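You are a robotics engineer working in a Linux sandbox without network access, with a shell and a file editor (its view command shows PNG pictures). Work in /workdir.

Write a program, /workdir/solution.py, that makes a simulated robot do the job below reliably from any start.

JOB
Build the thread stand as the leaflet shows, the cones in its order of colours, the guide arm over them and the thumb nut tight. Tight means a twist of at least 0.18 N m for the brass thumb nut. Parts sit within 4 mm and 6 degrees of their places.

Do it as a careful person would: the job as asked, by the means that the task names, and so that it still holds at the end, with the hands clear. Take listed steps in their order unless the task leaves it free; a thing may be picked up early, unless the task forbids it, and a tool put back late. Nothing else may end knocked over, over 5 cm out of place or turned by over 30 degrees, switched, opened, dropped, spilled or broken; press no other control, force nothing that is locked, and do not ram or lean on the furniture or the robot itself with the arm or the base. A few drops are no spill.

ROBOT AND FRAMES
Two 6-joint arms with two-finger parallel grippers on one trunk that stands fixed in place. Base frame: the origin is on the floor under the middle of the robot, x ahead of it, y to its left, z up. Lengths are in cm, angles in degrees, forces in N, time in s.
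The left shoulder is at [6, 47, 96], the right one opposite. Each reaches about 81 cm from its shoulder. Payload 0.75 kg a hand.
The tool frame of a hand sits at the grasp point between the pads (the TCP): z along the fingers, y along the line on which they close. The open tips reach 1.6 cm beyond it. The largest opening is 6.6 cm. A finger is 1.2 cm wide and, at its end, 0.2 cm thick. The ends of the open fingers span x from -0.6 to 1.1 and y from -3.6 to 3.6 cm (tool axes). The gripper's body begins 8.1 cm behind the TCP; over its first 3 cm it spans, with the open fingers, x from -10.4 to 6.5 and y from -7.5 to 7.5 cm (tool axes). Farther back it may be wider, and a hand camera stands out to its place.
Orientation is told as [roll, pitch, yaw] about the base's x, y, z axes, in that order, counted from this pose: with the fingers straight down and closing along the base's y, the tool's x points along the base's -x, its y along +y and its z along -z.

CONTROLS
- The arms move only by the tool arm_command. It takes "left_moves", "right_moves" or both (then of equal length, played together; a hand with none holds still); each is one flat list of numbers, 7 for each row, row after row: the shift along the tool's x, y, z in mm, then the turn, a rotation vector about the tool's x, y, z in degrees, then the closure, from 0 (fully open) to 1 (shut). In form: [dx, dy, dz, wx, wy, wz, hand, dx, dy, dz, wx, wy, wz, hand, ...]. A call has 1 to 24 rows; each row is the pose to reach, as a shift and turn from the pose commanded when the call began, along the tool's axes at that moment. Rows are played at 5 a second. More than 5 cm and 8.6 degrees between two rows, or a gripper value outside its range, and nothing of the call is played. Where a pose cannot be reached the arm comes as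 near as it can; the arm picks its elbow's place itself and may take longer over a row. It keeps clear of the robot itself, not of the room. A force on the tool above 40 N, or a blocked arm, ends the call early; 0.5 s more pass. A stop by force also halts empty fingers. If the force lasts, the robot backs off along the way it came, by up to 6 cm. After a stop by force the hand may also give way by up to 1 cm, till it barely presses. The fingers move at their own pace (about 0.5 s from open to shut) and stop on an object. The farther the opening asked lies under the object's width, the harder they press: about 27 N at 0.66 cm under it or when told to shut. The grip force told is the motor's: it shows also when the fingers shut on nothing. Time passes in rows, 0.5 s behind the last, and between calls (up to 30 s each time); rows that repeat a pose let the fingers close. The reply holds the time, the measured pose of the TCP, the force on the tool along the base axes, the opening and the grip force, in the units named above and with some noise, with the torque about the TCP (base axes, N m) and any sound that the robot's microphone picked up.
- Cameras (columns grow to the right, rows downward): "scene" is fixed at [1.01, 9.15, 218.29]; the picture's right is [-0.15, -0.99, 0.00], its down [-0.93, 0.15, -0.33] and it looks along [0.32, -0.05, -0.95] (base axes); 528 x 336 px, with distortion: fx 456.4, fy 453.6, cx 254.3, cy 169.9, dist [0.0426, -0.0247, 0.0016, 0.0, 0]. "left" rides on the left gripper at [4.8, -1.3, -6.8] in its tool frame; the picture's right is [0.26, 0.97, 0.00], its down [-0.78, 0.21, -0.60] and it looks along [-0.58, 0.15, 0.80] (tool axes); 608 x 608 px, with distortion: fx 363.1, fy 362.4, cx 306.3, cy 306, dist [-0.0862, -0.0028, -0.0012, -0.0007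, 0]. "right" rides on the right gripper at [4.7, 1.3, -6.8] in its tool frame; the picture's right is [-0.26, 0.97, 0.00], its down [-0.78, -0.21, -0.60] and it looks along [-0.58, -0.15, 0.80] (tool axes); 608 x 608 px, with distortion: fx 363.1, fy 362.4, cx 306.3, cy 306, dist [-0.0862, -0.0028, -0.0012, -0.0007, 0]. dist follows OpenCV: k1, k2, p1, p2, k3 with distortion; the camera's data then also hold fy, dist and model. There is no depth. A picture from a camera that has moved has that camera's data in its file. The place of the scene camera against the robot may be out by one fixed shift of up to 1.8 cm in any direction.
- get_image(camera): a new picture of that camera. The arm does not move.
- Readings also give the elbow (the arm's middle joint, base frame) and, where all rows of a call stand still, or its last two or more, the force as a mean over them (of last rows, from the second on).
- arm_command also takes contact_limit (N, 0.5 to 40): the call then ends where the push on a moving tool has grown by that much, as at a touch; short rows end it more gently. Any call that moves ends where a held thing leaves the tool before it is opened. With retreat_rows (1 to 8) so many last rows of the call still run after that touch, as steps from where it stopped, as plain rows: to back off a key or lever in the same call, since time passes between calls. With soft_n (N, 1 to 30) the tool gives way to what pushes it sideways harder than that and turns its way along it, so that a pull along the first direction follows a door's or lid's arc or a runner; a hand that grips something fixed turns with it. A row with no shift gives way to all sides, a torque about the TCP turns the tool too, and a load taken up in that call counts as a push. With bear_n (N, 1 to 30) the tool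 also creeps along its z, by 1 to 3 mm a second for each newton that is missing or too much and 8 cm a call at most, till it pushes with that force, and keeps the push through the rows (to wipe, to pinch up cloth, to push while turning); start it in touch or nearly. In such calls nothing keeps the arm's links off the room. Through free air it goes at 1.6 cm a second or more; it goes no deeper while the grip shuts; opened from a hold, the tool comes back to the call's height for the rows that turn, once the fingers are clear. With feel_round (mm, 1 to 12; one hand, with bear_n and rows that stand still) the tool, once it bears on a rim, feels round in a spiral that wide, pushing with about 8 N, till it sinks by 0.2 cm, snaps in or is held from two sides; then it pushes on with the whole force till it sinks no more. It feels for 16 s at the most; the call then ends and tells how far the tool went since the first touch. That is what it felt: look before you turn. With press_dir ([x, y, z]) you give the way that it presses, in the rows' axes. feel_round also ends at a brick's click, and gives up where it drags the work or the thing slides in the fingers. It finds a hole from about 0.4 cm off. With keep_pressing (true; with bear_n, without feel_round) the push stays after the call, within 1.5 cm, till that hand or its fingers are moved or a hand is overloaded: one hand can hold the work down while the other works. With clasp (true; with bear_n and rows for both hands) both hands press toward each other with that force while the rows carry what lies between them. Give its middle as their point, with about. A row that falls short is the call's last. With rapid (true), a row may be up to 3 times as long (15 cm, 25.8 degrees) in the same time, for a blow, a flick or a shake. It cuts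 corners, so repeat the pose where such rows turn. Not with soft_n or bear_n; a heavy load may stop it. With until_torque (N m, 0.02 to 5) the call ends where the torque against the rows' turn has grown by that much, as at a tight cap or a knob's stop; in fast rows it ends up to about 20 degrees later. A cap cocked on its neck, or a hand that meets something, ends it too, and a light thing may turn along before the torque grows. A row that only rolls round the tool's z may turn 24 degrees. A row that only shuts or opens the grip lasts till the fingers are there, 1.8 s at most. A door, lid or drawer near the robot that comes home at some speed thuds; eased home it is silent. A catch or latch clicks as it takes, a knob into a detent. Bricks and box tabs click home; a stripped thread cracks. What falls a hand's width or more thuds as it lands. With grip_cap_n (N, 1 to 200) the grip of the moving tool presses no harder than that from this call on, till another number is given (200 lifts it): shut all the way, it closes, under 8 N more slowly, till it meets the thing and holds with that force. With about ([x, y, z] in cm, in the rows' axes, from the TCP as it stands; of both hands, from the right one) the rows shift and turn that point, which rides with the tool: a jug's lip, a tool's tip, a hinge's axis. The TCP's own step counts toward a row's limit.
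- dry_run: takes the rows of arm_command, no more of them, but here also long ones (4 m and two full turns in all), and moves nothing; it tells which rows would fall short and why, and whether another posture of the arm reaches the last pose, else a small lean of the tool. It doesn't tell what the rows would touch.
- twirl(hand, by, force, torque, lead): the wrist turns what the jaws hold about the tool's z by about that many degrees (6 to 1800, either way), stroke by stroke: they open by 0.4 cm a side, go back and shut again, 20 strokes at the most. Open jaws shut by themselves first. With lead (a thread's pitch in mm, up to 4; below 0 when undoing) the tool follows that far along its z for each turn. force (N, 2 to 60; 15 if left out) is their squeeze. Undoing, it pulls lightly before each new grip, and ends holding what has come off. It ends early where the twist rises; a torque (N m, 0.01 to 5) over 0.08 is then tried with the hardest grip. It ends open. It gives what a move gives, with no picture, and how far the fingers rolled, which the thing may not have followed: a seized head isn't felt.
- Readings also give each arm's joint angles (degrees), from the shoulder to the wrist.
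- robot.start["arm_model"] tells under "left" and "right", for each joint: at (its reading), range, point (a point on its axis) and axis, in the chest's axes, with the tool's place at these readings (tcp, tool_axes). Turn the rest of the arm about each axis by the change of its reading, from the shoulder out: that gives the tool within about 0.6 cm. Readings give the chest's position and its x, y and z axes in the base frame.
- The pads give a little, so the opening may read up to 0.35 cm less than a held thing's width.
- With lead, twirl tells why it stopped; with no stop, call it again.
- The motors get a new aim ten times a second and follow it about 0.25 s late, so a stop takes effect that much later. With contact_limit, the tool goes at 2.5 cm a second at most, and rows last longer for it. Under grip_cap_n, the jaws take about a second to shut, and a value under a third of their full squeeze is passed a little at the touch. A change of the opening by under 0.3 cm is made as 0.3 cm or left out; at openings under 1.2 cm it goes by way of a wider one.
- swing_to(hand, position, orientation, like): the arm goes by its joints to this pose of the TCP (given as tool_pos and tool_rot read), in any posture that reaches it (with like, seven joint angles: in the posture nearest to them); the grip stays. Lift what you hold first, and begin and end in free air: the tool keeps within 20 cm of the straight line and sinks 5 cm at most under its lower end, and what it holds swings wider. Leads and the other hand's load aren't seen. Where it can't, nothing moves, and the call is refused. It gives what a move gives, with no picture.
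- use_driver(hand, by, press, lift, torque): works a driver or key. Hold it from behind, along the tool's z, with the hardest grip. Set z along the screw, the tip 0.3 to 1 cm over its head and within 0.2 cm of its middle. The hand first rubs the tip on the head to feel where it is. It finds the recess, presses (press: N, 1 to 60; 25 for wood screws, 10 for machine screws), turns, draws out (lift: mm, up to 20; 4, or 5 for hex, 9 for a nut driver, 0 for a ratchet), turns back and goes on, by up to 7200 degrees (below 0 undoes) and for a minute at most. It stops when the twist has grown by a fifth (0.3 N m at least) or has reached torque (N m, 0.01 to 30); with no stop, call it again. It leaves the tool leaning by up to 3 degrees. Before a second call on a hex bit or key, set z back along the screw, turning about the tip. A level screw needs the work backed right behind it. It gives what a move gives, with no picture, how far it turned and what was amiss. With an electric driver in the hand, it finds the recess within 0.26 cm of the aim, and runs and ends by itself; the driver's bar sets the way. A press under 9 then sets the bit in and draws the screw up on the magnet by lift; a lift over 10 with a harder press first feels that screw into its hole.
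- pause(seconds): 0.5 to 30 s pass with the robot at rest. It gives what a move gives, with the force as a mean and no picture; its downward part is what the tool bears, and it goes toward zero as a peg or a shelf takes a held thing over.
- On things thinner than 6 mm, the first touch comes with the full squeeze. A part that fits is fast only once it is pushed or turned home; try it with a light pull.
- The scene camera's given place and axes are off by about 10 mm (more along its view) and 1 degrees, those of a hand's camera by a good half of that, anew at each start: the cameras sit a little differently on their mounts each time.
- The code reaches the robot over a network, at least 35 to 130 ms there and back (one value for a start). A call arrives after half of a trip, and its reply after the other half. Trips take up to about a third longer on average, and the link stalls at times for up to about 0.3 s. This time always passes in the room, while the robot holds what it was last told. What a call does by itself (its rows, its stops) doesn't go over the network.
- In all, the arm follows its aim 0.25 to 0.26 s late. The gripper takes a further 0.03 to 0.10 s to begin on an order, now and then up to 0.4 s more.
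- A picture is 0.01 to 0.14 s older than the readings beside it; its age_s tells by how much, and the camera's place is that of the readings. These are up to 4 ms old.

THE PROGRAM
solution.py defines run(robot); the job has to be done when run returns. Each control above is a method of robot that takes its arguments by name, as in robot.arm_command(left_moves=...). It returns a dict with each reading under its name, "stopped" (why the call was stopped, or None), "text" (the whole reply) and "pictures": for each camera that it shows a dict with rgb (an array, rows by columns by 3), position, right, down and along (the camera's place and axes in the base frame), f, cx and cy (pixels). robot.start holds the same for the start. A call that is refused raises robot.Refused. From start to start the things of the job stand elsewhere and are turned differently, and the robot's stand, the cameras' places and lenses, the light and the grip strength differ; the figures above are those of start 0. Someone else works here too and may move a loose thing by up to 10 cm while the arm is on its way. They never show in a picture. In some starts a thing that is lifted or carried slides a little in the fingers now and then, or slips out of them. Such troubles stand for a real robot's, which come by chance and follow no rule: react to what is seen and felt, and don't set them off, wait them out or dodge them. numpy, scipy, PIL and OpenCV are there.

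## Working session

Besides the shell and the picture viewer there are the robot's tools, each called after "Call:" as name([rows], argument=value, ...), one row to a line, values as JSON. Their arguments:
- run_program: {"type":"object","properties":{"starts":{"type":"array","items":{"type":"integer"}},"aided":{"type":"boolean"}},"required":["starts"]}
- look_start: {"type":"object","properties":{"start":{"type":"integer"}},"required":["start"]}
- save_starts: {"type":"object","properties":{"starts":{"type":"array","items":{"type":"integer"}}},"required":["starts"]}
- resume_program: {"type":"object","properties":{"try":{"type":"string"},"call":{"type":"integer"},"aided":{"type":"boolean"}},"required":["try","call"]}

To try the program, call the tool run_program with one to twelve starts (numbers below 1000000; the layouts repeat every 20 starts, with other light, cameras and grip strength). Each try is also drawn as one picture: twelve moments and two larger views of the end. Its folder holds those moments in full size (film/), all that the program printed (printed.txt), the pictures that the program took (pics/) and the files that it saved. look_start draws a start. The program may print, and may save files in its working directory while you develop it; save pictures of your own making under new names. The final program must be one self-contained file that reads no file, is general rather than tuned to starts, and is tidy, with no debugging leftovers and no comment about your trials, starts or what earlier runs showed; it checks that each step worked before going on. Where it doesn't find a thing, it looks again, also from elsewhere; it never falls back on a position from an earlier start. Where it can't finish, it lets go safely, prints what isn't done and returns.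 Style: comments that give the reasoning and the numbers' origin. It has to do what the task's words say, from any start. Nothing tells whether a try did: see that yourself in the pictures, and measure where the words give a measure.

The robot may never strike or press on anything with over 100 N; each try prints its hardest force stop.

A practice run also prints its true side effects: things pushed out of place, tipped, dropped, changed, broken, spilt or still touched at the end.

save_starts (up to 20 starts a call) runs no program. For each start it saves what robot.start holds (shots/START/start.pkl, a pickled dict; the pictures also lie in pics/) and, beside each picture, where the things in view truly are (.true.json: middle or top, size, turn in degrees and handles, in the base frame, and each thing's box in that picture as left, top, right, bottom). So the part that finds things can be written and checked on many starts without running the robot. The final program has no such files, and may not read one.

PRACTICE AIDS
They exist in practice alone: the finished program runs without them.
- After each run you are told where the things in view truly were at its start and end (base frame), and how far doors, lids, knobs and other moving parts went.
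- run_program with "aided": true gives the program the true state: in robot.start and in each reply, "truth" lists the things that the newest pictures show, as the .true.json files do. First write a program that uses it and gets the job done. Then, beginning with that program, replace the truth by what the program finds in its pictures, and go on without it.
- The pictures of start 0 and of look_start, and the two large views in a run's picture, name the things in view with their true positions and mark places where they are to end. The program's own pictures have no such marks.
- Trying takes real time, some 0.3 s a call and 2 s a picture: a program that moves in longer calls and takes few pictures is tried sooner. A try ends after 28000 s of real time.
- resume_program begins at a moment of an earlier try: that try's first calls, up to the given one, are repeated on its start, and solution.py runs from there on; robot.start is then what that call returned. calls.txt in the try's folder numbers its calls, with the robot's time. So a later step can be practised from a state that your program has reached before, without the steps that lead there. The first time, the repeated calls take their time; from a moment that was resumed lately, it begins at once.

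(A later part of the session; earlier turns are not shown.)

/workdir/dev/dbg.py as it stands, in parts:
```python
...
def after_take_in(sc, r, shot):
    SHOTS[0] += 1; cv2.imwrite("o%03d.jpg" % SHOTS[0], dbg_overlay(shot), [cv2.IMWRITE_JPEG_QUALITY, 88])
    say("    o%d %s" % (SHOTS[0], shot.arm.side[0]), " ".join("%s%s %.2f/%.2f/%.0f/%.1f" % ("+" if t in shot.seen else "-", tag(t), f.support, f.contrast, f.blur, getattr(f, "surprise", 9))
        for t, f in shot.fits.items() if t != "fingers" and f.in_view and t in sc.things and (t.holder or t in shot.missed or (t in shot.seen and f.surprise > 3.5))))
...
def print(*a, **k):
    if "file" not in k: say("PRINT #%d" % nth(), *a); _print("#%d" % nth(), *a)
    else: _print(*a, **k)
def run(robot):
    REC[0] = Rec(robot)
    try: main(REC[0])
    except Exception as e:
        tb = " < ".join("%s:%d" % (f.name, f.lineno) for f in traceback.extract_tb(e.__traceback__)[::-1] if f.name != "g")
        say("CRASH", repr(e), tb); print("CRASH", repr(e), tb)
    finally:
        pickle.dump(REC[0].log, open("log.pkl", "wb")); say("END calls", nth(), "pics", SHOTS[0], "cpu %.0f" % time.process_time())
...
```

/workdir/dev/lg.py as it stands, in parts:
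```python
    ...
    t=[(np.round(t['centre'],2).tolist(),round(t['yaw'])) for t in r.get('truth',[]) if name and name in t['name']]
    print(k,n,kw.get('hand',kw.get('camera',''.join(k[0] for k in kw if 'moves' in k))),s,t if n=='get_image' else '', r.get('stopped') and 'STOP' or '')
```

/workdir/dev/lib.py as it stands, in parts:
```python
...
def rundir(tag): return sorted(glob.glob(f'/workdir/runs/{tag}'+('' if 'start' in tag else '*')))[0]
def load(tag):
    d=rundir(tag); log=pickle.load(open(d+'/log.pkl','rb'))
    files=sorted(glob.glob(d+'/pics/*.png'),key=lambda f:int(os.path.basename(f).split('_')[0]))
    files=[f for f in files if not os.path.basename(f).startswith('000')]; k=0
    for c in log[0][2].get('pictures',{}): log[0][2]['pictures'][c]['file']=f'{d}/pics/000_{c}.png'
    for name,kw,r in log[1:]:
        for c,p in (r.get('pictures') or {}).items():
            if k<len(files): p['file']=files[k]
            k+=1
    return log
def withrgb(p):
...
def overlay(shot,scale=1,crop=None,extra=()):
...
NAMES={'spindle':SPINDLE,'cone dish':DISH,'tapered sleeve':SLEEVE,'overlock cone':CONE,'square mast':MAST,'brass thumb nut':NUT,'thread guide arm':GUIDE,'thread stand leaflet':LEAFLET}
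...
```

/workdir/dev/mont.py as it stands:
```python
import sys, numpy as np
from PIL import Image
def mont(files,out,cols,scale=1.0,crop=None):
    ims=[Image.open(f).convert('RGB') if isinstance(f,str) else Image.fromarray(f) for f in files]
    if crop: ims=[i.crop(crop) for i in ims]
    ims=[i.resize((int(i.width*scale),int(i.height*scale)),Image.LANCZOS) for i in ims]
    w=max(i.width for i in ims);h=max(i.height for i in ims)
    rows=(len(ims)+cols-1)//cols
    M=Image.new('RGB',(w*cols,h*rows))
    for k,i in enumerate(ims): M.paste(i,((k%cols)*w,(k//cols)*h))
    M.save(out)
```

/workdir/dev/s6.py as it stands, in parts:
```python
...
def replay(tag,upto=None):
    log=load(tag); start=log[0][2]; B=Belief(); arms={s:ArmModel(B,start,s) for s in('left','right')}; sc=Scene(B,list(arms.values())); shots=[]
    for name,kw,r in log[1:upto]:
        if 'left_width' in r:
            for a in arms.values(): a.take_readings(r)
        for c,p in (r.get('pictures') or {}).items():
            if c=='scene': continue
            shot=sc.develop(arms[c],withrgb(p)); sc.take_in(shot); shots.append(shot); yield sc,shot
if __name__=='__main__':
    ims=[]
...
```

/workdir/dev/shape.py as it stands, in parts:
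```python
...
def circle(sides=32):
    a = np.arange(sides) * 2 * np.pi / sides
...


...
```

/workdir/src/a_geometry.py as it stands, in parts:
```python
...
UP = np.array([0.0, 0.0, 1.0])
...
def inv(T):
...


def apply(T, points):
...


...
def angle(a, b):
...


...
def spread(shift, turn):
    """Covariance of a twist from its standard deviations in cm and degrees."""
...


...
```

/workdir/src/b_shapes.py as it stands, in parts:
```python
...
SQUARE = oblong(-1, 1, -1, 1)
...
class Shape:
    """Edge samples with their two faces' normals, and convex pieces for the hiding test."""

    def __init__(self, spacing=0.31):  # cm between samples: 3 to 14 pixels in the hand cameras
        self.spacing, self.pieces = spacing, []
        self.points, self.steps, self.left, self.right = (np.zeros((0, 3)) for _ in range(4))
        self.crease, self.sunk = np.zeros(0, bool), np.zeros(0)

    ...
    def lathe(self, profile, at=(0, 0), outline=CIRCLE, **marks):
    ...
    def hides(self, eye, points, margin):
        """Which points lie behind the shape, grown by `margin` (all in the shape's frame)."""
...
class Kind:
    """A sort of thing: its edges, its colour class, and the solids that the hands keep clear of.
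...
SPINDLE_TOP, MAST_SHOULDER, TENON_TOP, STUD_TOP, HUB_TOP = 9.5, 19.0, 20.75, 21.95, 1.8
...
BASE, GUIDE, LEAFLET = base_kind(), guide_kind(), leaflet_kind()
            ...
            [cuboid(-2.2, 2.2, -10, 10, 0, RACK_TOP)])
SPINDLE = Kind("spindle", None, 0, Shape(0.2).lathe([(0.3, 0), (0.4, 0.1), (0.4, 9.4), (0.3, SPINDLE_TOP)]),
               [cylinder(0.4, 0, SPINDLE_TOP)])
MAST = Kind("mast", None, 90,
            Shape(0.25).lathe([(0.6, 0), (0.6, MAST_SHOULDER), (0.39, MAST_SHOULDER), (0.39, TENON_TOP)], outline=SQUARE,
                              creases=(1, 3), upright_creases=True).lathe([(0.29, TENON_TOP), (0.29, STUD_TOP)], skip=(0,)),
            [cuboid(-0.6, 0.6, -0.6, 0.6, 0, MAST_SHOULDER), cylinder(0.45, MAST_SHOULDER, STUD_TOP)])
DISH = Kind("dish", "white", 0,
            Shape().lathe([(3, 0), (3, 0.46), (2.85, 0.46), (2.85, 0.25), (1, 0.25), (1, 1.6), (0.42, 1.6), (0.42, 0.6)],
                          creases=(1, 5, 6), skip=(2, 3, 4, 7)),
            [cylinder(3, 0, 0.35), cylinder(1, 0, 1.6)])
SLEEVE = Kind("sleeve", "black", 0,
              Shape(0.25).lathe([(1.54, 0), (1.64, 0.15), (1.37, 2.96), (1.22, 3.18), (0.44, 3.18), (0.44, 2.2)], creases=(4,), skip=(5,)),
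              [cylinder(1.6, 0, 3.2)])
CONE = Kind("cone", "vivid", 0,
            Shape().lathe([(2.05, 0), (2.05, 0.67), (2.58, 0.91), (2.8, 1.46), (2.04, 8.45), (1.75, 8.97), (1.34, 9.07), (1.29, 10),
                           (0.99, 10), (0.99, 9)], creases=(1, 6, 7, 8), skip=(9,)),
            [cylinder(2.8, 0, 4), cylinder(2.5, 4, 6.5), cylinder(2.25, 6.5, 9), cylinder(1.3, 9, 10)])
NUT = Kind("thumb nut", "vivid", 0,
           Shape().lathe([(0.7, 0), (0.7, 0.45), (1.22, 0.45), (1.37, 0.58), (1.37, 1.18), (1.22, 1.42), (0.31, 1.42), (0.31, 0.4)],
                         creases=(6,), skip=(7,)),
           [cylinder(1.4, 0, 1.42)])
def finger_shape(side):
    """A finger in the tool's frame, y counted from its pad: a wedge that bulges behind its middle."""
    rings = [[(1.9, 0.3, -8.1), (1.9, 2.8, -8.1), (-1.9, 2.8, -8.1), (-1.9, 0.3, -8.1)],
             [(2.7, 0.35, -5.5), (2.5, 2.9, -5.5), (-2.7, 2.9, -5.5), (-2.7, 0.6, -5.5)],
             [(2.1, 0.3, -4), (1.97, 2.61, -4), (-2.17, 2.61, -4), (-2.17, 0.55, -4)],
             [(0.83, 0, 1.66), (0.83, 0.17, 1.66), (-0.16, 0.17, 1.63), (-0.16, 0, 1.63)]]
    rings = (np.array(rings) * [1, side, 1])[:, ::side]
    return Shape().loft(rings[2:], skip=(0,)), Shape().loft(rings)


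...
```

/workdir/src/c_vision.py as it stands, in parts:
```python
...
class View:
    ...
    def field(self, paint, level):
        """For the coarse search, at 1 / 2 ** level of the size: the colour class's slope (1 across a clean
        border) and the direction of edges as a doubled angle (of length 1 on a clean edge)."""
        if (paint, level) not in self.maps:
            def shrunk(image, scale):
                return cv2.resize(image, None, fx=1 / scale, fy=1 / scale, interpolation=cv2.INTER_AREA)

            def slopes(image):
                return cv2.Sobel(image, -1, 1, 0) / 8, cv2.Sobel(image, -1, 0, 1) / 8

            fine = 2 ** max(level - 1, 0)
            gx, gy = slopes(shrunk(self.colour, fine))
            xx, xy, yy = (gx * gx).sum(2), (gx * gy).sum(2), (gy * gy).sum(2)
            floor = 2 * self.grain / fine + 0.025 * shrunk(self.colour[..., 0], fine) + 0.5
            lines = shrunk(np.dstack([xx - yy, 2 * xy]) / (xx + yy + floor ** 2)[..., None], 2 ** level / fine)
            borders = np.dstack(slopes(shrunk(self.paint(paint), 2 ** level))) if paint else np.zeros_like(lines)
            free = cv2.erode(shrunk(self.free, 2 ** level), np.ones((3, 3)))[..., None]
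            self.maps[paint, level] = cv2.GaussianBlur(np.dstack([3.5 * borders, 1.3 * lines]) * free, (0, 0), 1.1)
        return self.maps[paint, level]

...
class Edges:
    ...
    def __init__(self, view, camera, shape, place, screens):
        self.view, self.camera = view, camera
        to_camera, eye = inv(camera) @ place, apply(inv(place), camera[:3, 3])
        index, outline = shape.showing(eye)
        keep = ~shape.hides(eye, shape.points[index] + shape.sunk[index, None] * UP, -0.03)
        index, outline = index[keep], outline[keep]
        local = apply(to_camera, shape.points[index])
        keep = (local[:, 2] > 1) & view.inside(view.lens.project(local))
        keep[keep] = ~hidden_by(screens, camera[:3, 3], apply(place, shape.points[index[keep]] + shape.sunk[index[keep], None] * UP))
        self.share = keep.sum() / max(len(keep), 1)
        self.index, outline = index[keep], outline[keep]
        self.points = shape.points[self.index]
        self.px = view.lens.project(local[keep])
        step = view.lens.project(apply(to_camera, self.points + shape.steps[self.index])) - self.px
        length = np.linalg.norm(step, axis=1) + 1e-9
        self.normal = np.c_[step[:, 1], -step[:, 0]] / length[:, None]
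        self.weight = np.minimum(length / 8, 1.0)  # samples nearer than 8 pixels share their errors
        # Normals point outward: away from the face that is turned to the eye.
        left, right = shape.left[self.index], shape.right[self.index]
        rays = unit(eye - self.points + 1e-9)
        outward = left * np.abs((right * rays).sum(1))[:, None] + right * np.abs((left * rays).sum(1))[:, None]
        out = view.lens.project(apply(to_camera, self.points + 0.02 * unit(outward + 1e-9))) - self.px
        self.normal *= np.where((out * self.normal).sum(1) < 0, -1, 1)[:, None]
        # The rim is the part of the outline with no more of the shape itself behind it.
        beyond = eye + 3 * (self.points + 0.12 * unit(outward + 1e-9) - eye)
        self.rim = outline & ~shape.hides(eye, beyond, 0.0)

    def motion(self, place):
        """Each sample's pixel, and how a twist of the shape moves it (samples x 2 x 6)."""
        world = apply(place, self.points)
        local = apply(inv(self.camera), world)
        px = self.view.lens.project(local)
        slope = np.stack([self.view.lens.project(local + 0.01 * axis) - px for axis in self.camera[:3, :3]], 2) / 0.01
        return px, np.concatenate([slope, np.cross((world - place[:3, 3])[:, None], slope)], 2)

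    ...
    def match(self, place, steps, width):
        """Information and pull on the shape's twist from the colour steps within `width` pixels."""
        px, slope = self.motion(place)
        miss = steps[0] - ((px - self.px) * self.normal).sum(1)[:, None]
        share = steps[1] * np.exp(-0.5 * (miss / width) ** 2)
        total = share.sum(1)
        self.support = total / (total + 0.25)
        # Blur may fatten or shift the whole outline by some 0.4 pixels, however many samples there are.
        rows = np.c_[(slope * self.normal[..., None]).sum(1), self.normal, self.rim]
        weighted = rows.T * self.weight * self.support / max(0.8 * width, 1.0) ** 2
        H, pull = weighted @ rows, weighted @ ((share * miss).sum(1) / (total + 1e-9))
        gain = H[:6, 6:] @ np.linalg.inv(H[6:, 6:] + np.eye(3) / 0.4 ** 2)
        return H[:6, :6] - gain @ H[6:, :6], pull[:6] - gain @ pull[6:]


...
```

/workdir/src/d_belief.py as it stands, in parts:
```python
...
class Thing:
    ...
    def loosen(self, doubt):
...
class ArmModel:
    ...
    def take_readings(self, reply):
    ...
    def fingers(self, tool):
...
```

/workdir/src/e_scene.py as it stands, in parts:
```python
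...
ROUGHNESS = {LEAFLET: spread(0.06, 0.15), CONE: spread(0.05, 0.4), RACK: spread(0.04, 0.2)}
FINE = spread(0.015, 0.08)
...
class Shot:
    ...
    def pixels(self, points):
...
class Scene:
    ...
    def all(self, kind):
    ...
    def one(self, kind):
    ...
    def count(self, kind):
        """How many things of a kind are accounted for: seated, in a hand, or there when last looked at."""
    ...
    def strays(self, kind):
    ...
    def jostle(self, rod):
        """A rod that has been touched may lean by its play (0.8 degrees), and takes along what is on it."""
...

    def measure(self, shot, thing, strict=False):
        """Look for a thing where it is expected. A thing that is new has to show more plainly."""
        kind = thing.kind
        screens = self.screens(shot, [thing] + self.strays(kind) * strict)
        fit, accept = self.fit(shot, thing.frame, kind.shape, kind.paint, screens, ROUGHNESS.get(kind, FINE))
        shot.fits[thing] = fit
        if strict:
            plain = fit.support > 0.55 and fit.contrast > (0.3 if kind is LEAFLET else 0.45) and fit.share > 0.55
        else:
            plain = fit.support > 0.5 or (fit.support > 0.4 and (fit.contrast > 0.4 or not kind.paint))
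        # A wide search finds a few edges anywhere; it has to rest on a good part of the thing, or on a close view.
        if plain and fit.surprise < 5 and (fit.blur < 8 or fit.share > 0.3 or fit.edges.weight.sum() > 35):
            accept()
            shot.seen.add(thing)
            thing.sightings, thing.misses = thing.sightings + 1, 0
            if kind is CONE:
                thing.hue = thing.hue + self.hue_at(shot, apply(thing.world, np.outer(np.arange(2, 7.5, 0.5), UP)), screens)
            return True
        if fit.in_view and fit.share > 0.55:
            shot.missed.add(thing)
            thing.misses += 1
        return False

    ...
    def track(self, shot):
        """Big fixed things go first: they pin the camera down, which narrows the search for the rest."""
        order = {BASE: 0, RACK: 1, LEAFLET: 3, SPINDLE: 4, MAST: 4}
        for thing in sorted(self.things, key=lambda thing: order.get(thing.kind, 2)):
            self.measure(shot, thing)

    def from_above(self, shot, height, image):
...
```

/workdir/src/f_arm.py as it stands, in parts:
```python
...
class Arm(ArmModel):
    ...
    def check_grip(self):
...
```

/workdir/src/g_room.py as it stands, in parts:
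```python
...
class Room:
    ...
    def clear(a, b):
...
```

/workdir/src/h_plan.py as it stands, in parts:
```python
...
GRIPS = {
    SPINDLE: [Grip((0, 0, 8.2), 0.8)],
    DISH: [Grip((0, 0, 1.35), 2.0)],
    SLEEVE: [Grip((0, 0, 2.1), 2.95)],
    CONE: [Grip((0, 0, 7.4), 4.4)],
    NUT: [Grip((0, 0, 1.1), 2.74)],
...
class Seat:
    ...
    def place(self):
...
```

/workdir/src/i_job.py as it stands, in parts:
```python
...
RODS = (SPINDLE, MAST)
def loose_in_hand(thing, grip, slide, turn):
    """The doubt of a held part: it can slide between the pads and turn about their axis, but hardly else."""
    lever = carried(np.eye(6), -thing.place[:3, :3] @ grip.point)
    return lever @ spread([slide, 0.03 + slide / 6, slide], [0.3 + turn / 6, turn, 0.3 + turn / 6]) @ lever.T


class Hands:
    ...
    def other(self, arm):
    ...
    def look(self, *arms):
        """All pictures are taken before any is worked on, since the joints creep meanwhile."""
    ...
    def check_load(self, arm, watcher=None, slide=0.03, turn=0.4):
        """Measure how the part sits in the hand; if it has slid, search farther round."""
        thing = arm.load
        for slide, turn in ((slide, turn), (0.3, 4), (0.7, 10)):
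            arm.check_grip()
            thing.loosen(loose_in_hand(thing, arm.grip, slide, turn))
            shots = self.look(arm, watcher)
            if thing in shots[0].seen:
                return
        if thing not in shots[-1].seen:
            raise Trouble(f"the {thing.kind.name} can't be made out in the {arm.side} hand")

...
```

```bash
cd /workdir/dev; for r in 016_start41 016_start44 016_start48; do mv /tmp/re_$r/snap ../runs/$r/snap; done; cat > ep.py <<'E'
"""Open-loop replay of the check_load calls of each carry, against the truth. usage: ep.py run [kinds] [-v] [first-call ...]"""
from lib import *
class _U(pickle.Unpickler):
    def persistent_load(self,p): return None if p[0]=='robot' else GRIPS[globals()[p[1]]][p[2]] if p[0]=='grip' else globals()[p[1]]
CENTRE={SPINDLE:(0,0,4.75),MAST:(0,0,10.98),DISH:(0,0,.8),SLEEVE:(0,0,1.6),CONE:(0,0,5),NUT:(0,0,.71),GUIDE:(-2.75,0,.9)}
TN={v:k for k,v in NAMES.items()}
class Run:
    def __init__(s,tag):
        s.dir=rundir(tag); s.log=[l for l in load(tag) if 'refused' not in l[2]]
        s.snaps=sorted(int(os.path.basename(f)[:-4]) for f in glob.glob(s.dir+'/snap/*.pkl'))
        m=[t for t in s.log[0][2]['truth'] if 'mast' in t['name']][0]['centre']; s.origin=np.array([m[0]-5.5,m[1]+34.5,74])
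    def snap(s,n): return _U(open(f'{s.dir}/snap/{n}.pkl','rb')).load()
    def episodes(s):
        eps=[]
        for n in s.snaps:
            job,arm,w,a,k,seat,o=s.snap(n)
            if seat is None and (not eps or eps[-1][2]) or not eps: eps.append([arm.load.kind,[],False])
            eps[-1][1].append(n); eps[-1][2]=seat is not None
        return [e[:2] for e in eps]
    def error(s,job,thing,n):
        rel=inv(job.scene.one(BASE).place)@thing.world; c=apply(rel,CENTRE[thing.kind])
        ts=[t for k in (n+1,n+2) if k<len(s.log) for t in s.log[k][2].get('truth',[]) if t['name']==TN[thing.kind] and s.log[k][0]=='get_image']
        if not ts: return np.full(3,np.nan),np.nan,np.nan
        t=min(ts,key=lambda t:np.linalg.norm(t['centre']-s.origin-c))
        return c-(t['centre']-s.origin),angle(rel[:3,2],UP),t['tilt']
    def play(s,calls):
        job,arm,*_=s.snap(calls[0]); at=calls[0]; run=s
        class R:
            def get_image(self,camera):
                for k in (self.n+1,self.n+2):
                    if camera in (run.log[k][2].get('pictures') or {}): return {'pictures':{camera:withrgb(run.log[k][2]['pictures'][camera])}}
        job.robot=R(); shots=[]; look=job.scene.develop
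        def dev(*a): shots.append(look(*a)); return shots[-1]
        job.scene.develop=dev
        for n in calls:
            j2,a2,w,a,k,seat,o=s.snap(n)
            for l in s.log[at+1:n+1]:
                if 'left_width' in l[2]:
                    for x in job.arms: x.take_readings(l[2])
            at=job.robot.n=n; shots.clear()
            if a[:2]==(0.1,1) and seat and seat.parent and seat.parent.kind in RODS: job.scene.jostle(job.scene.things[j2.scene.things.index(seat.parent)])
            try: job.check_load(arm,w and job.other(arm),*a,**k); ok=True
            except Trouble as e: ok=False
            yield n,job,arm,shots,ok,seat
def fitstr(shots,t): return ' '.join('%s%s %.2f/%.0f/%.1f'%(sh.arm.side[0],'+' if t in sh.seen else '-',sh.fits[t].support,getattr(sh.fits[t],'blur',0),getattr(sh.fits[t],'surprise',9)) for sh in shots if t in sh.fits)
if __name__=='__main__':
    args=[a for a in sys.argv[1:] if a!='-v']; v='-v' in sys.argv; r=Run(args[0]); kinds=args[1].split(',') if len(args)>1 else None; only=[int(a) for a in args[2:]]
    for kind,calls in r.episodes():
        if kinds and kind.name[:4] not in kinds or only and calls[0] not in only: continue
        E=[];bad=0
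        for n,job,arm,shots,ok,seat in r.play(calls[:int(os.environ.get('N',10))]):
            t=arm.load; e,lean,tl=r.error(job,t,n); bad+=not ok
            if seat is not None: E.append([*e,lean-tl])
            ax=t.place[:3,2]
            if v: print('  ',n,'err',e,'lean %.1f/%s'%(lean,tl),'held',apply(t.place,arm.grip.point),'p%.1f r%.1f'%(math.degrees(math.atan2(-ax[0],-ax[2])),math.degrees(math.asin(ax[1]))),'sd',np.sqrt(np.diag(job.belief.cov)[t.slot][:3]),fitstr(shots,t),'' if ok else 'TROUBLE')
        E=np.array(E).reshape(-1,4)
        if len(E): print(args[0],kind.name[:4],calls[0],'n',len(E),'mean',np.nanmean(E,0),'max',np.nanmax(np.abs(E),0),'bad',bad,flush=True)
E
export OMP_NUM_THREADS=1 OPENBLAS_NUM_THREADS=1; python ep.py 016_start41 > /tmp/e1.txt & python ep.py 016_start44 > /tmp/e2.txt; python ep.py 016_start48 >> /tmp/e2.txt; wait; cat /tmp/e1.txt /tmp/e2.txt
```

```text
016_start41 spin 42 n 4 mean [0.03 0.01 0.02 0.15] max [0.07 0.09 0.09 0.36] bad 0
016_start41 spin 73 n 9 mean [ 0.02  0.02 -0.79 -0.93] max [0.25 0.14 1.2  3.96] bad 0
016_start41 spin 147 n 5 mean [ 0.02 -0.03 -0.02  0.24] max [0.08 0.11 0.06 0.44] bad 0
016_start41 dish 185 n 4 mean [ 0.13 -0.12 -0.1  -0.14] max [0.16 0.21 0.14 1.9 ] bad 0
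016_start41 dish 214 n 5 mean [-0.03  0.    0.13 -0.71] max [0.08 0.05 0.14 0.91] bad 0
016_start41 dish 244 n 5 mean [-0.03  0.05  0.09  0.26] max [0.09 0.08 0.13 0.54] bad 0
016_start41 slee 279 n 8 mean [-0.01  0.04 -0.03  0.21] max [0.05 0.09 0.07 1.46] bad 0
016_start41 slee 329 n 7 mean [ 0.02  0.05 -0.03  0.15] max [0.05 0.11 0.1  0.35] bad 0
016_start41 slee 375 n 4 mean [-0.03  0.02 -0.05 -0.19] max [0.04 0.09 0.08 0.51] bad 0
016_start41 cone 408 n 4 mean [ 0.07  0.01 -0.01  0.64] max [0.1  0.06 0.03 0.74] bad 0
016_start41 cone 443 n 4 mean [ 0.06  0.03 -0.   -0.14] max [0.11 0.04 0.04 0.5 ] bad 0
016_start41 cone 471 n 4 mean [ 0.05 -0.   -0.02 -0.3 ] max [0.07 0.06 0.02 0.52] bad 0
016_start41 mast 503 n 9 mean [ 0.43 -0.03  0.01 -3.04] max [0.51 0.07 0.08 4.58] bad 0
016_start44 spin 42 n 4 mean [ 0.02  0.04 -0.05 -0.23] max [0.06 0.1  0.14 0.72] bad 0
016_start44 spin 71 n 9 mean [0.1  0.01 0.   3.51] max [ 0.53  0.43  0.62 10.35] bad 0
016_start48 spin 42 n 6 mean [ 0.01  0.06 -0.04 -0.22] max [0.04 0.1  0.09 0.99] bad 0
016_start48 spin 83 n 7 mean [ 0.04  0.04  0.02 -0.24] max [0.08 0.13 0.08 1.83] bad 0
016_start48 spin 124 n 9 mean [-0.01 -0.02 -0.11 -0.97] max [0.05 0.06 0.19 1.92] bad 0
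016_start48 dish 218 n 7 mean [ 0.18 -0.09 -0.1  -0.35] max [0.26 0.22 0.19 0.7 ] bad 0
016_start48 dish 276 n 6 mean [-0.05  0.05  0.09 -0.09] max [0.09 0.06 0.11 0.63] bad 0
016_start48 dish 316 n 6 mean [-0.03  0.05  0.09 -0.02] max [0.07 0.07 0.11 0.62] bad 0
016_start48 slee 356 n 7 mean [0.01 0.02 0.   0.21] max [0.04 0.07 0.05 0.57] bad 0
016_start48 slee 405 n 6 mean [ 0.    0.02 -0.05  0.15] max [0.04 0.06 0.07 0.7 ] bad 0
016_start48 slee 447 n 6 mean [ 0.03  0.02  0.01 -0.29] max [0.08 0.05 0.04 0.6 ] bad 0
016_start48 cone 488 n 4 mean [ 0.02 -0.01  0.03  0.29] max [0.07 0.06 0.06 0.39] bad 0
016_start48 cone 516 n 4 mean [ 0.    0.04 -0.01 -0.03] max [0.05 0.08 0.03 0.7 ] bad 0
016_start48 cone 545 n 4 mean [0.01 0.02 0.07 0.12] max [0.06 0.06 0.1  0.24] bad 0
016_start48 mast 577 n 9 mean [ 0.09  0.18 -0.15 -1.52] max [0.14 0.36 0.21 2.7 ] bad 0
```

```bash
cd /workdir/dev; cat > ev.py <<'E'
"""ev.py run first-call index scale cols half [own/watch specs]: overlays round the held part."""
from ep import *
def crop_round(sh,P,half,scale,thing):
    c=sh.pixels(P[None])[0]; c=sh.view.size-1-c; x,y=np.clip(c,half,608-half)
    only={thing:sh.fits[thing]} if thing in sh.fits else {}; keep,sh.fits=sh.fits,only
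    im=overlay(sh,scale,(x-half,y-half,x+half,y+half)); sh.fits=keep; return im[:int(2*half*scale)-1,:int(2*half*scale)-1]
ims=[]; cols=int(sys.argv[1])
for spec in sys.argv[2:]:
    tag,first,idx,cam,z,half=spec.split(':'); r=Run(tag); calls=[c for k,c in r.episodes() if c[0]==int(first)][0]
    for n,job,arm,shots,ok,seat in r.play(calls[:int(idx)+1]): pass
    sh=[s for s in shots if (s.arm is arm)==(cam=='o')][-1]; t=arm.load
    ims.append(crop_round(sh,apply(t.world,[0,0,float(z)]),int(half),220/int(half),t))
mont(ims,'../v/a.png',cols)
E
export OMP_NUM_THREADS=1 OPENBLAS_NUM_THREADS=1; python ep.py 016_start48 mast -v;  python ev.py 3 016_start41:503:0:o:20:110 016_start41:503:1:o:20:110 016_start48:577:1:o:20:110 016_start48:577:2:w:5:200 016_start48:577:2:o:10:300 016_start44:42:1:o:9:60
```

```text
   577 err [-0.01 -0.08 -0.02] lean 1.8/1 held [0.1  0.02 1.08] p36.8 r-0.3 sd [0.12 0.05 0.09] r+ 0.70/8/2.1 
   579 err [ 0.05  0.   -0.17] lean 1.1/2 held [0.01 0.01 1.15] p37.6 r-0.2 sd [0.11 0.05 0.09] r+ 0.66/7/1.4 l+ 0.66/2/2.4 
   584 err [ 0.1   0.07 -0.21] lean 0.3/3 held [-0.    0.01  1.17] p37.2 r-0.0 sd [0.09 0.05 0.08] r+ 0.67/4/0.5 l+ 0.61/1/2.5 
   589 err [ 0.11  0.06 -0.14] lean 0.5/3 held [0.01 0.   1.16] p37.0 r0.1 sd [0.08 0.05 0.07] r+ 0.68/4/0.7 l+ 0.57/1/2.6 
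   593 err [ 0.14  0.14 -0.16] lean 0.3/2 held [ 0.01 -0.01  1.16] p36.8 r0.2 sd [0.08 0.05 0.06] r+ 0.67/4/0.2 l+ 0.56/1/2.7 
   598 err [ 0.14  0.09 -0.13] lean 0.4/2 held [-0.01 -0.02  1.17] p36.6 r0.3 sd [0.08 0.05 0.06] r+ 0.67/4/0.5 l+ 0.55/1/2.7 
   601 err [ 0.07  0.3  -0.18] lean 0.4/2 held [-0.09 -0.02  1.21] p36.8 r-0.2 sd [0.1  0.05 0.08] r+ 0.68/6/1.4 l+ 0.57/1/1.6 
   607 err [ 0.05  0.36 -0.13] lean 0.4/2 held [-0.09 -0.02  1.21] p36.8 r-0.1 sd [0.08 0.05 0.06] r+ 0.66/4/0.4 l+ 0.55/1/1.3 
   612 err [ 0.04  0.3  -0.1 ] lean 0.3/1 held [-0.1  -0.02  1.21] p36.6 r-0.0 sd [0.08 0.05 0.06] r+ 0.67/3/0.6 l+ 0.54/1/0.9 
   617 err [ 0.07  0.29 -0.09] lean 0.6/1 held [-0.1  -0.02  1.21] p36.6 r0.1 sd [0.08 0.04 0.06] r+ 0.68/3/0.6 l+ 0.55/1/1.2 
016_start48 mast 577 n 9 mean [ 0.09  0.18 -0.15 -1.52] max [0.14 0.36 0.21 2.7 ] bad 0
```

View /workdir/v/a.png

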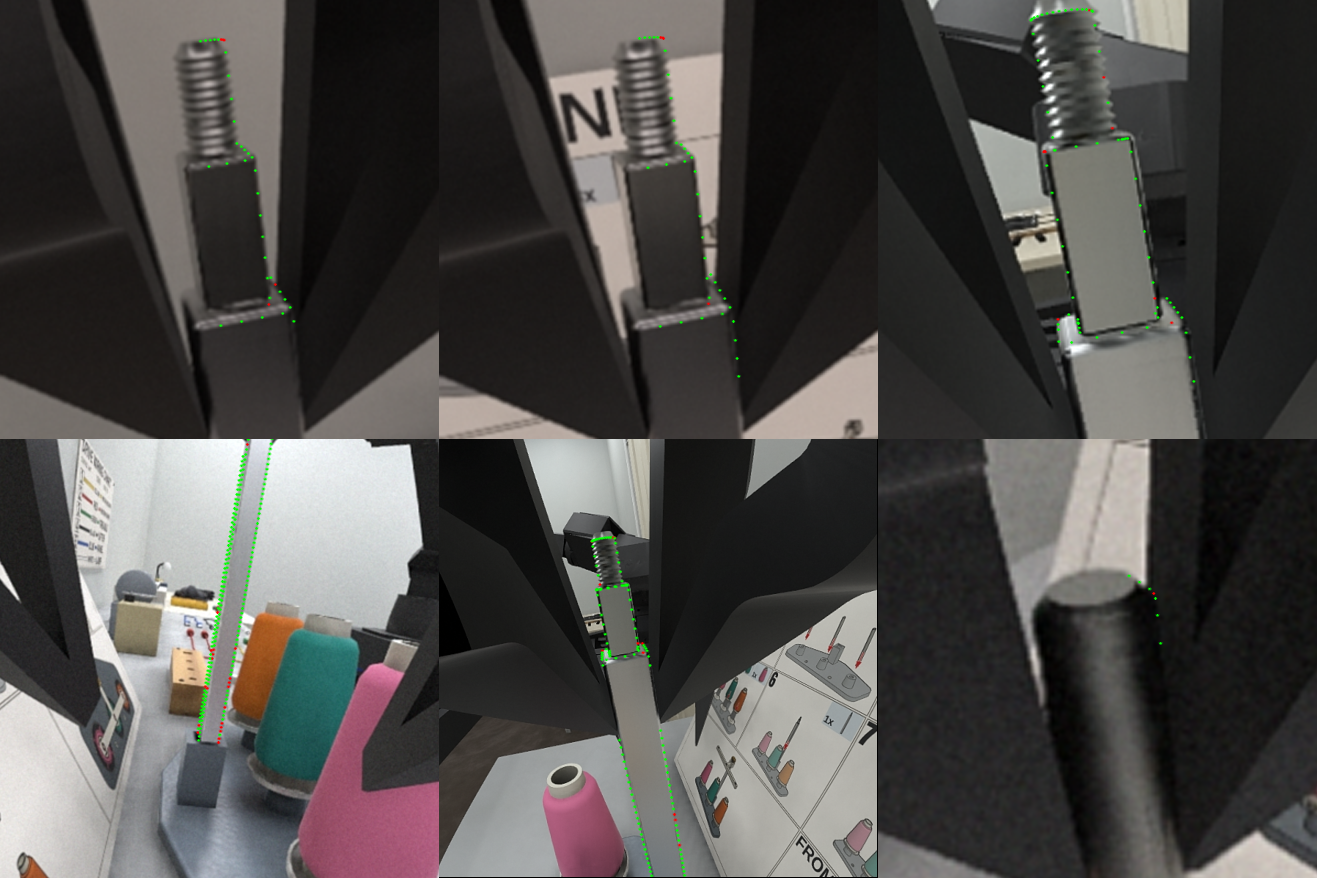

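```bash
cd /workdir/dev; cat > fv.py <<'E'
from ep import *
ims=[]
for tag,first,idx in (('016_start41',503,0),('016_start48',577,1),('016_start44',42,0),('016_start48',356,0),('016_start41',329,0),('016_start41',443,0)):
    r=Run(tag); calls=[c for k,c in r.episodes() if c[0]==first][0]
    for n,job,arm,shots,ok,seat in r.play(calls[:idx+1]): pass
    sh=[s for s in shots if s.arm is arm][-1]; im=(255*(sh.view.rgb/255)**.55).astype(np.uint8)
    for shape,place in arm.fingers(arm.tool):
        for _,_,c in shape.pieces[1:]:
            c=c.reshape(2,4,3)
            for i in range(4):
                for a,b in ((c[0,i],c[1,i]),(c[1,i],c[1,i-1])):
                    P=apply(place,np.linspace(a,b,25)); ok=apply(inv(sh.camera),P)[:,2]>.7
                    for p in sh.pixels(P)[ok]:
                        if abs(p).max()<2000: cv2.circle(im,tuple(np.round(p).astype(int)),1,[(255,0,0),(0,255,0),(0,200,255),(255,255,0)][i],-1)
    ims.append(cv2.resize(im[::-1,::-1][:450],None,fx=.75,fy=.75,interpolation=cv2.INTER_AREA)); print(arm.side,arm.width,arm.errors[arm.SEAT][:3])
mont(ims,'../v/a.png',3)
E
export OMP_NUM_THREADS=1 OPENBLAS_NUM_THREADS=1; python fv.py
```

```text
right 1.11 [-0.26 -0.14 -0.68]
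right 1.12 [-0.67  0.5   1.53]
right 0.67 [0.02 0.14 0.11]
right 2.88 [-0.68  0.51  1.54]
right 2.85 [-0.26 -0.14 -0.69]
left 4.11 [ 0.62 -0.1  -0.04]
```

View /workdir/v/a.png

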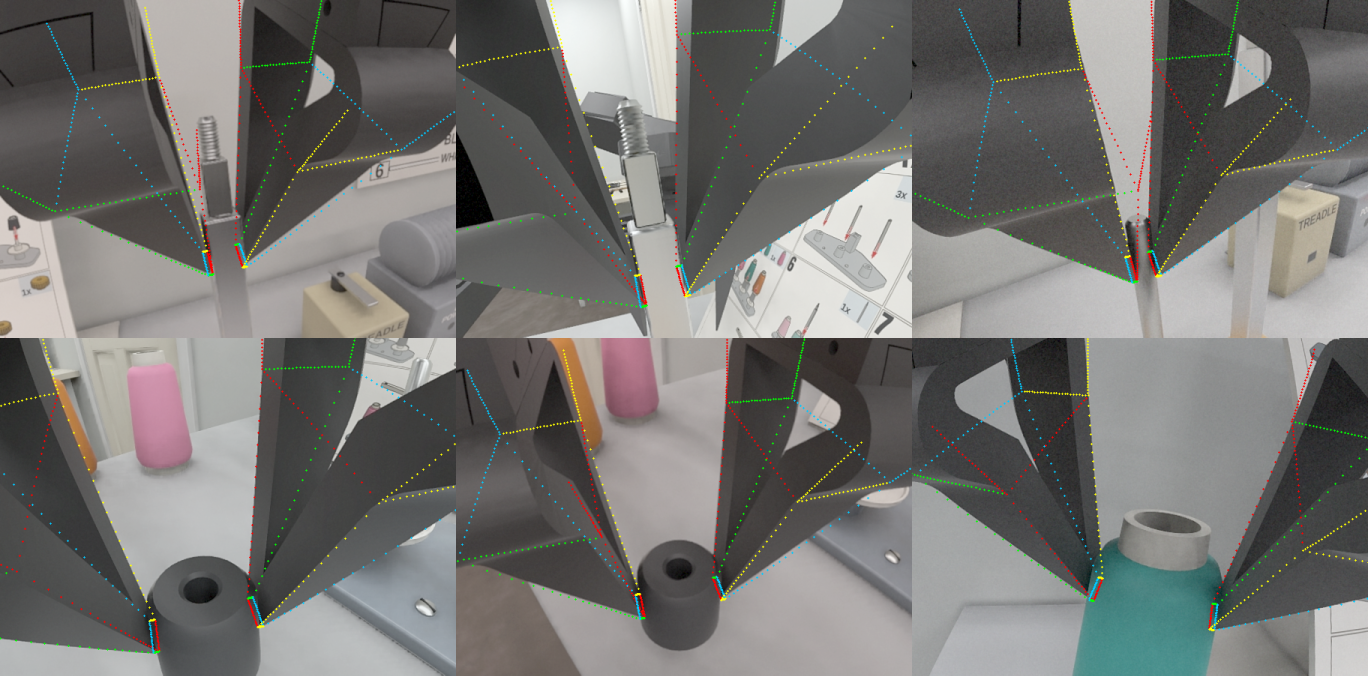

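```bash
cd /workdir; python - <<'E'
import re
def sub(f,a,b,n=1):
    s=open('src/'+f).read(); assert s.count(a)>=1,(f,a); open('src/'+f,'w').write(s.replace(a,b) if n==0 else s.replace(a,b,n))
sub('b_shapes.py','''    def __init__(self, spacing=0.31):  # cm between samples: 3 to 14 pixels in the hand cameras
        self.spacing, self.pieces = spacing, []''','''    def __init__(self, spacing=0.31, rough=0.02):
        """`spacing` is in cm between samples (3 to 14 pixels in the hand cameras); `rough` is how far an edge
        may show from where it is modelled, through rounded corners, gloss or a soft outline."""
        self.spacing, self.rough, self.pieces = spacing, rough, []''')
sub('b_shapes.py','''SPINDLE = Kind("spindle", None, 0, Shape(0.2).lathe([(0.3, 0), (0.4, 0.1), (0.4, 9.4), (0.3, SPINDLE_TOP)]),''',
'''# The rods' feet are left out: polished steel mirrors what it is near, and a hole's rim is easily taken for them.
SPINDLE = Kind("spindle", None, 0, Shape(0.2, 0.03).lathe([(0.4, 0), (0.4, 9.4), (0.3, SPINDLE_TOP)], creases=(2,), skip=(0,)),''')
sub('b_shapes.py','''Shape(0.25).lathe([(0.6, 0), (0.6, MAST_SHOULDER), (0.39, MAST_SHOULDER), (0.39, TENON_TOP)], outline=SQUARE,
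                              creases=(1, 3), upright_creases=True).lathe(''','''Shape(0.25, 0.04).lathe([(0.6, 0), (0.6, MAST_SHOULDER), (0.39, MAST_SHOULDER), (0.39, TENON_TOP)], outline=SQUARE,
                                    creases=(1, 3), upright_creases=True, skip=(0,)).lathe(''')
sub('b_shapes.py','Shape().lathe([(2.05, 0)','Shape(rough=0.04).lathe([(2.05, 0)')
sub('b_shapes.py','[[(1.9, 0.3, -8.1)','[[(1.9, 0.6, -8.1)')
sub('b_shapes.py','[(2.7, 0.35, -5.5)','[(2.7, 0.65, -5.5)')
sub('b_shapes.py','[(2.1, 0.3, -4)','[(2.1, 0.6, -4)')
sub('c_vision.py','''            free = cv2.erode(shrunk(self.free, 2 ** level), np.ones((3, 3)))[..., None]
''','''            # The ends of the rods, which have no colour class, are best seen in front of the fingers.
            free = cv2.erode(shrunk(self.free, 2 ** level), np.ones((3, 3)))[..., None] if paint else 1
''')
sub('c_vision.py','''        self.rim = outline & ~shape.hides(eye, beyond, 0.0)
''','''        self.rim = outline & ~shape.hides(eye, beyond, 0.0)
        # Errors that samples share, however many there are: blur shifts or fattens the outline by some 0.4
        # pixels, the thing may be a little fatter than its model, and each 2.5 cm of edge has an error of its own.
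        self.rough = shape.rough * length / np.linalg.norm(shape.steps[self.index], axis=1).clip(1e-6) * 0 + shape.rough * view.lens.f[0] / local[keep, 2]
        sides = np.round(np.arctan2(*self.normal.T) / (math.pi / 2)) % 4
        patch = np.unique(np.floor(self.points / 2.5 + 0.3) @ [4, 400, 40000] + sides, return_inverse=True)[1]
        self.shared = np.c_[0.4 * self.normal, 0.4 * self.rim, 0.5 * self.rough * outline,
                            np.eye(patch.max(initial=-1) + 1)[patch] * np.hypot(0.25, self.rough)[:, None]]
''')
sub('c_vision.py','''        self.rough = shape.rough * length / np.linalg.norm(shape.steps[self.index], axis=1).clip(1e-6) * 0 + shape''','''        self.rough = shape''')
sub('c_vision.py','''        share = steps[1] * np.exp(-0.5 * (miss / width) ** 2)''','''        share = steps[1] * np.exp(-0.5 * miss ** 2 / (width ** 2 + 0.5 * self.rough[:, None] ** 2))''')
sub('c_vision.py','''        # Blur may fatten or shift the whole outline by some 0.4 pixels, however many samples there are.
        rows = np.c_[(slope * self.normal[..., None]).sum(1), self.normal, self.rim]''','''        rows = np.c_[(slope * self.normal[..., None]).sum(1), self.shared]''')
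sub('c_vision.py','np.linalg.inv(H[6:, 6:] + np.eye(3) / 0.4 ** 2)','np.linalg.inv(H[6:, 6:] + np.eye(len(H) - 6))')
sub('e_scene.py','''    def measure(self, shot, thing, strict=False):
        """Look for a thing where it is expected. A thing that is new has to show more plainly."""
        kind = thing.kind
        screens = self.screens(shot, [thing] + self.strays(kind) * strict)
        fit, accept = self.fit(shot, thing.frame, kind.shape, kind.paint, screens, ROUGHNESS.get(kind, FINE))
        shot.fits[thing] = fit
''','''    def measure(self, shot, thing, strict=False, jumps=()):
        """Look for a thing where it is expected. A thing that is new has to show more plainly.
        Each of the `jumps`, a doubt, is granted only if the thing then fits clearly better."""
        kind = thing.kind
        screens = self.screens(shot, [thing] + self.strays(kind) * strict)
        fit, accept = self.fit(shot, thing.frame, kind.shape, kind.paint, screens, ROUGHNESS.get(kind, FINE))
        for jump in jumps:
            thing.loosen(jump)
            wide, accept_wide = self.fit(shot, thing.frame, kind.shape, kind.paint, screens, ROUGHNESS.get(kind, FINE))
            if wide.support > max(fit.support + 0.07, 0.5) or (fit.support > 0.5 and fit.surprise > 4):
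                fit, accept = wide, accept_wide
            else:
                thing.loosen(-jump)
        shot.fits[thing] = fit
''')
sub('e_scene.py','''        for thing in sorted(self.things, key=lambda thing: order.get(thing.kind, 2)):
            self.measure(shot, thing)''','''        for thing in sorted(self.things, key=lambda thing: order.get(thing.kind, 2)):
            if not thing.holder:
                self.measure(shot, thing)''')
sub('i_job.py','''    return lever @ spread([slide, 0.03 + slide / 6, slide], [0.3 + turn / 6, turn, 0.3 + turn / 6]) @ lever.T''',
'''    return lever @ spread([slide, slide / 3, slide], [turn / 3, turn, turn / 3]) @ lever.T''')
sub('i_job.py','''        thing = arm.load
        for slide, turn in ((slide, turn), (0.3, 4), (0.7, 10)):
            arm.check_grip()
            thing.loosen(loose_in_hand(thing, arm.grip, slide, turn))
            shots = self.look(arm, watcher)
            if thing in shots[0].seen:
                return
        if thing not in shots[-1].seen:
            raise''','''        thing = arm.load
        arm.check_grip()
        thing.loosen(loose_in_hand(thing, arm.grip, slide, turn))
        jumps = [loose_in_hand(thing, arm.grip, *jump) for jump in ((0.2, 3), (0.6, 9))]
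        if not any([self.scene.measure(shot, thing, jumps=jumps) for shot in self.look(arm, watcher)[::-1]]):
            raise''')
E
grep -n "class Lens" -A16 src/a_geometry.py; cd dev; cat > all.sh <<'E'
#!/bin/bash
# all.sh kinds run...
export OMP_NUM_THREADS=1 OPENBLAS_NUM_THREADS=1
k=$1; shift
printf "%s\n" "$@" | xargs -P2 -I{} sh -c "python ep.py {} $k > /tmp/e_{}.txt 2>&1"; for r in "$@"; do cat /tmp/e_$r.txt; done
E
chmod +x all.sh
```

```text
176:class Lens:
177-    def __init__(self, picture):
178-        self.f = np.array([picture["f"], picture.get("fy", picture["f"])], float)
179-        self.c = np.array([picture["cx"], picture["cy"]], float)
180-        self.dist = np.array(picture.get("dist", np.zeros(5)), float)
181-
182-    def project(self, points):
183-        z = np.maximum(points[..., 2], 1e-3)
184-        x, y = np.clip(points[..., 0] / z, -9, 9), np.clip(points[..., 1] / z, -9, 9)
185-        k1, k2, p1, p2, k3 = self.dist
186-        r2 = np.minimum(x * x + y * y, 2.5)  # farther out the polynomial would fold points back into view
187-        gain = 1 + r2 * (k1 + r2 * (k2 + r2 * k3))
188-        u = x * gain + 2 * p1 * x * y + p2 * (r2 + 2 * x * x)
189-        v = y * gain + p1 * (r2 + 2 * y * y) + 2 * p2 * x * y
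190-        return np.stack([u, v], -1) * self.f + self.c
191-
192-
```

```bash
cd /workdir/dev; time ./all.sh "" 016_start41 016_start48 016_start44 2>&1 | cut -c5-
```

```text
start41 spin 42 n 4 mean [ 0.02 -0.02  0.05  0.07] max [0.07 0.14 0.12 0.34] bad 0
start41 spin 73 n 9 mean [ 0.02  0.01 -0.01 -0.19] max [0.06 0.08 0.14 0.74] bad 0
start41 spin 147 n 5 mean [ 0.08 -0.24 -0.07  3.49] max [0.23 0.58 0.19 7.91] bad 0
start41 dish 185 n 4 mean [ 0.09 -0.06 -0.02 -0.44] max [0.11 0.12 0.05 1.15] bad 0
start41 dish 214 n 5 mean [-0.04 -0.    0.17 -0.69] max [0.09 0.04 0.18 0.83] bad 0
start41 dish 244 n 5 mean [-0.03  0.05  0.12  0.39] max [0.11 0.08 0.29 1.36] bad 0
start41 slee 279 n 8 mean [-0.    0.03 -0.05  0.07] max [0.05 0.08 0.09 1.35] bad 0
start41 slee 329 n 7 mean [ 0.02  0.04 -0.03  0.24] max [0.05 0.1  0.1  0.47] bad 0
start41 slee 375 n 4 mean [-0.03  0.01 -0.06 -0.41] max [0.04 0.09 0.1  0.57] bad 0
start41 cone 408 n 4 mean [ 0.07  0.04 -0.01  0.63] max [0.1  0.1  0.03 0.73] bad 0
start41 cone 443 n 4 mean [ 0.07  0.05 -0.01  0.05] max [0.11 0.06 0.04 0.64] bad 0
start41 cone 471 n 4 mean [ 0.05  0.02 -0.02 -0.33] max [0.07 0.07 0.03 0.54] bad 0
start41 mast 503 n 9 mean [-0.03 -0.01  0.01 -0.19] max [0.06 0.05 0.05 0.65] bad 0
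start48 spin 42 n 6 mean [ 0.    0.04 -0.06  0.33] max [0.03 0.07 0.12 0.83] bad 0
start48 spin 83 n 7 mean [ 0.06  0.09 -0.08  0.15] max [0.09 0.15 0.14 0.65] bad 0
start48 spin 124 n 9 mean [ 0.03  0.04 -0.15 -1.04] max [0.08 0.07 0.2  1.63] bad 0
start48 dish 218 n 7 mean [ 0.1  -0.05 -0.03  1.38] max [0.16 0.12 0.16 1.77] bad 0
start48 dish 276 n 6 mean [-0.04  0.05  0.09 -0.27] max [0.07 0.06 0.11 0.76] bad 0
start48 dish 316 n 6 mean [-0.03  0.05  0.09 -0.04] max [0.07 0.07 0.11 0.65] bad 0
start48 slee 356 n 7 mean [ 0.    0.02 -0.02  0.21] max [0.03 0.07 0.06 0.47] bad 0
start48 slee 405 n 6 mean [ 0.01  0.01 -0.07  0.2 ] max [0.06 0.06 0.08 0.84] bad 0
start48 slee 447 n 6 mean [ 0.03  0.03  0.01 -0.22] max [0.08 0.06 0.04 0.53] bad 0
start48 cone 488 n 4 mean [0.02 0.01 0.04 0.28] max [0.08 0.04 0.07 0.36] bad 0
start48 cone 516 n 4 mean [-0.    0.04 -0.02 -0.07] max [0.05 0.08 0.03 0.67] bad 0
start48 cone 545 n 4 mean [0.01 0.02 0.06 0.08] max [0.06 0.07 0.09 0.22] bad 0
start48 mast 577 n 9 mean [ 0.04  0.1  -0.13 -1.01] max [0.09 0.19 0.19 1.41] bad 0
start44 spin 42 n 4 mean [ 0.06  0.07 -0.08  0.25] max [0.1  0.11 0.14 0.68] bad 0
start44 spin 71 n 9 mean [ 0.26  0.78 -0.05  7.73] max [ 0.55  1.52  0.21 16.86] bad 0
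real	2m50.636s
user	5m11.274s
sys	0m6.645s
```

```bash
cd /workdir/dev; export OMP_NUM_THREADS=1 OPENBLAS_NUM_THREADS=1; python ep.py 016_start41 spin 147 -v > /tmp/a.txt &  python ep.py 016_start44 spin 71 -v; wait; cat /tmp/a.txt; N=6 python ep.py 016_start48 mast -v;  python ev.py 3 016_start44:71:1:o:5:130 016_start44:71:1:w:5:130 016_start44:71:2:o:5:130 016_start41:147:2:o:5:130 016_start41:147:2:w:5:130 016_start41:147:4:o:5:130
```

```text
   71 err [-0.08 -0.03  0.  ] lean 0.5/1 held [0.32 0.01 0.95] p10.8 r0.0 sd [0.17 0.05 0.08] r+ 0.61/6/0.8 
   73 err [ 0.05  0.06 -0.09] lean 0.7/0 held [0.29 0.01 0.98] p10.1 r0.2 sd [0.09 0.04 0.08] r+ 0.46/4/0.4 l+ 0.63/3/0.7 
   81 err [ 0.07  0.09 -0.05] lean 1.2/2 held [0.29 0.01 0.97] p9.9 r0.3 sd [0.08 0.04 0.07] r+ 0.43/2/0.5 l+ 0.65/2/0.5 
   90 err [ 0.19  0.1  -0.11] lean 6.0/6 held [ 0.22 -0.03  1.07] p9.2 r0.2 sd [0.73 0.25 0.38] r+ 0.67/30/0.3 l+ 0.67/1/0.4 
   96 err [ 0.2   0.39 -0.15] lean 1.3/2 held [ 0.14 -0.01  1.13] p7.0 r-1.4 sd [0.71 0.29 0.35] r+ 0.56/30/0.7 l+ 0.68/9/0.6 
   101 err [ 0.39  1.04 -0.21] lean 10.4/0 held [-0.07  0.04  1.26] p0.6 r-4.9 sd [0.75 0.31 0.38] r+ 0.55/30/1.6 l+ 0.64/8/1.0 
   106 err [ 0.55  1.52 -0.09] lean 17.9/2 held [-0.27  0.08  1.34] p-5.1 r-7.2 sd [0.63 0.36 0.36] r+ 0.55/30/1.4 l+ 0.61/10/1.0 
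   113 err [0.29 1.46 0.09] lean 17.3/2 held [0.05 0.17 0.96] p-4.2 r-8.0 sd [0.14 0.08 0.18] r- 0.34/5/0.9 l+ 0.57/10/1.1 
   120 err [0.27 1.22 0.07] lean 17.9/1 held [0.19 0.14 0.98] p0.6 r-7.2 sd [0.77 0.37 0.62] r- 0.37/23/2.5 l+ 0.61/15/0.6 
   123 err [0.29 1.13 0.06] lean 15.0/3 held [0.27 0.1  0.87] p4.3 r-7.0 sd [0.74 0.35 0.62] r- 0.31/23/1.5 l+ 0.59/11/2.1 
016_start44 spin 71 n 9 mean [ 0.26  0.78 -0.05  7.73] max [ 0.55  1.52  0.21 16.86] bad 0
   147 err [0.07 0.07 0.  ] lean 0.8/0 held [0.26 0.   1.  ] p0.7 r-0.0 sd [0.17 0.05 0.08] r+ 0.67/5/1.0 
   149 err [ 0.08 -0.11 -0.03] lean 0.5/0 held [0.29 0.01 0.97] p0.4 r-0.1 sd [0.06 0.04 0.08] r+ 0.57/3/0.6 l+ 0.66/4/0.6 
   153 err [-0.2  -0.58 -0.  ] lean 7.9/0 held [ 0.39 -0.07  0.98] p7.2 r3.5 sd [0.84 0.08 0.39] r+ 0.70/28/1.5 l+ 0.67/2/0.6 
   157 err [ 0.23  0.07 -0.14] lean 1.1/0 held [ 0.16 -0.03  1.09] p-1.1 r0.4 sd [0.28 0.08 0.16] r+ 0.54/10/3.4 l+ 0.67/10/1.7 
   160 err [ 0.09 -0.47  0.  ] lean 5.6/0 held [ 0.36 -0.1   0.95] p2.7 r5.0 sd [0.87 0.07 0.32] r+ 0.66/27/1.7 l+ 0.68/4/1.1 
   163 err [ 0.22 -0.11 -0.19] lean 2.3/0 held [ 0.18 -0.06  1.09] p0.9 r2.1 sd [0.34 0.08 0.17] r+ 0.53/10/2.8 l+ 0.70/9/0.7 
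016_start41 spin 147 n 5 mean [ 0.08 -0.24 -0.07  3.49] max [0.23 0.58 0.19 7.91] bad 0
   577 err [-0.03 -0.09  0.01] lean 0.4/1 held [0.23 0.02 0.95] p35.4 r-0.1 sd [0.2  0.06 0.14] r+ 0.72/7/0.9 
   579 err [ 0.04  0.02 -0.11] lean 0.8/2 held [0.14 0.02 0.99] p35.8 r-0.1 sd [0.18 0.06 0.13] r+ 0.70/6/1.4 l+ 0.68/3/2.3 
   584 err [ 0.09  0.09 -0.13] lean 1.9/3 held [0.11 0.02 1.02] p35.6 r0.0 sd [0.14 0.05 0.11] r+ 0.69/3/0.4 l+ 0.63/2/1.7 
   589 err [ 0.07  0.07 -0.12] lean 1.6/3 held [0.1  0.02 1.06] p35.8 r0.0 sd [0.13 0.05 0.09] r+ 0.71/3/0.9 l+ 0.61/1/0.7 
   593 err [ 0.09  0.13 -0.17] lean 1.2/2 held [0.1  0.02 1.08] p35.9 r-0.0 sd [0.12 0.05 0.09] r+ 0.72/3/0.5 l+ 0.60/1/0.9 
   598 err [ 0.08  0.04 -0.15] lean 0.9/2 held [0.09 0.02 1.09] p36.0 r-0.1 sd [0.11 0.05 0.09] r+ 0.70/3/0.4 l+ 0.62/1/1.2 
016_start48 mast 577 n 5 mean [ 0.07  0.07 -0.14 -1.12] max [0.09 0.13 0.17 1.41] bad 0
```

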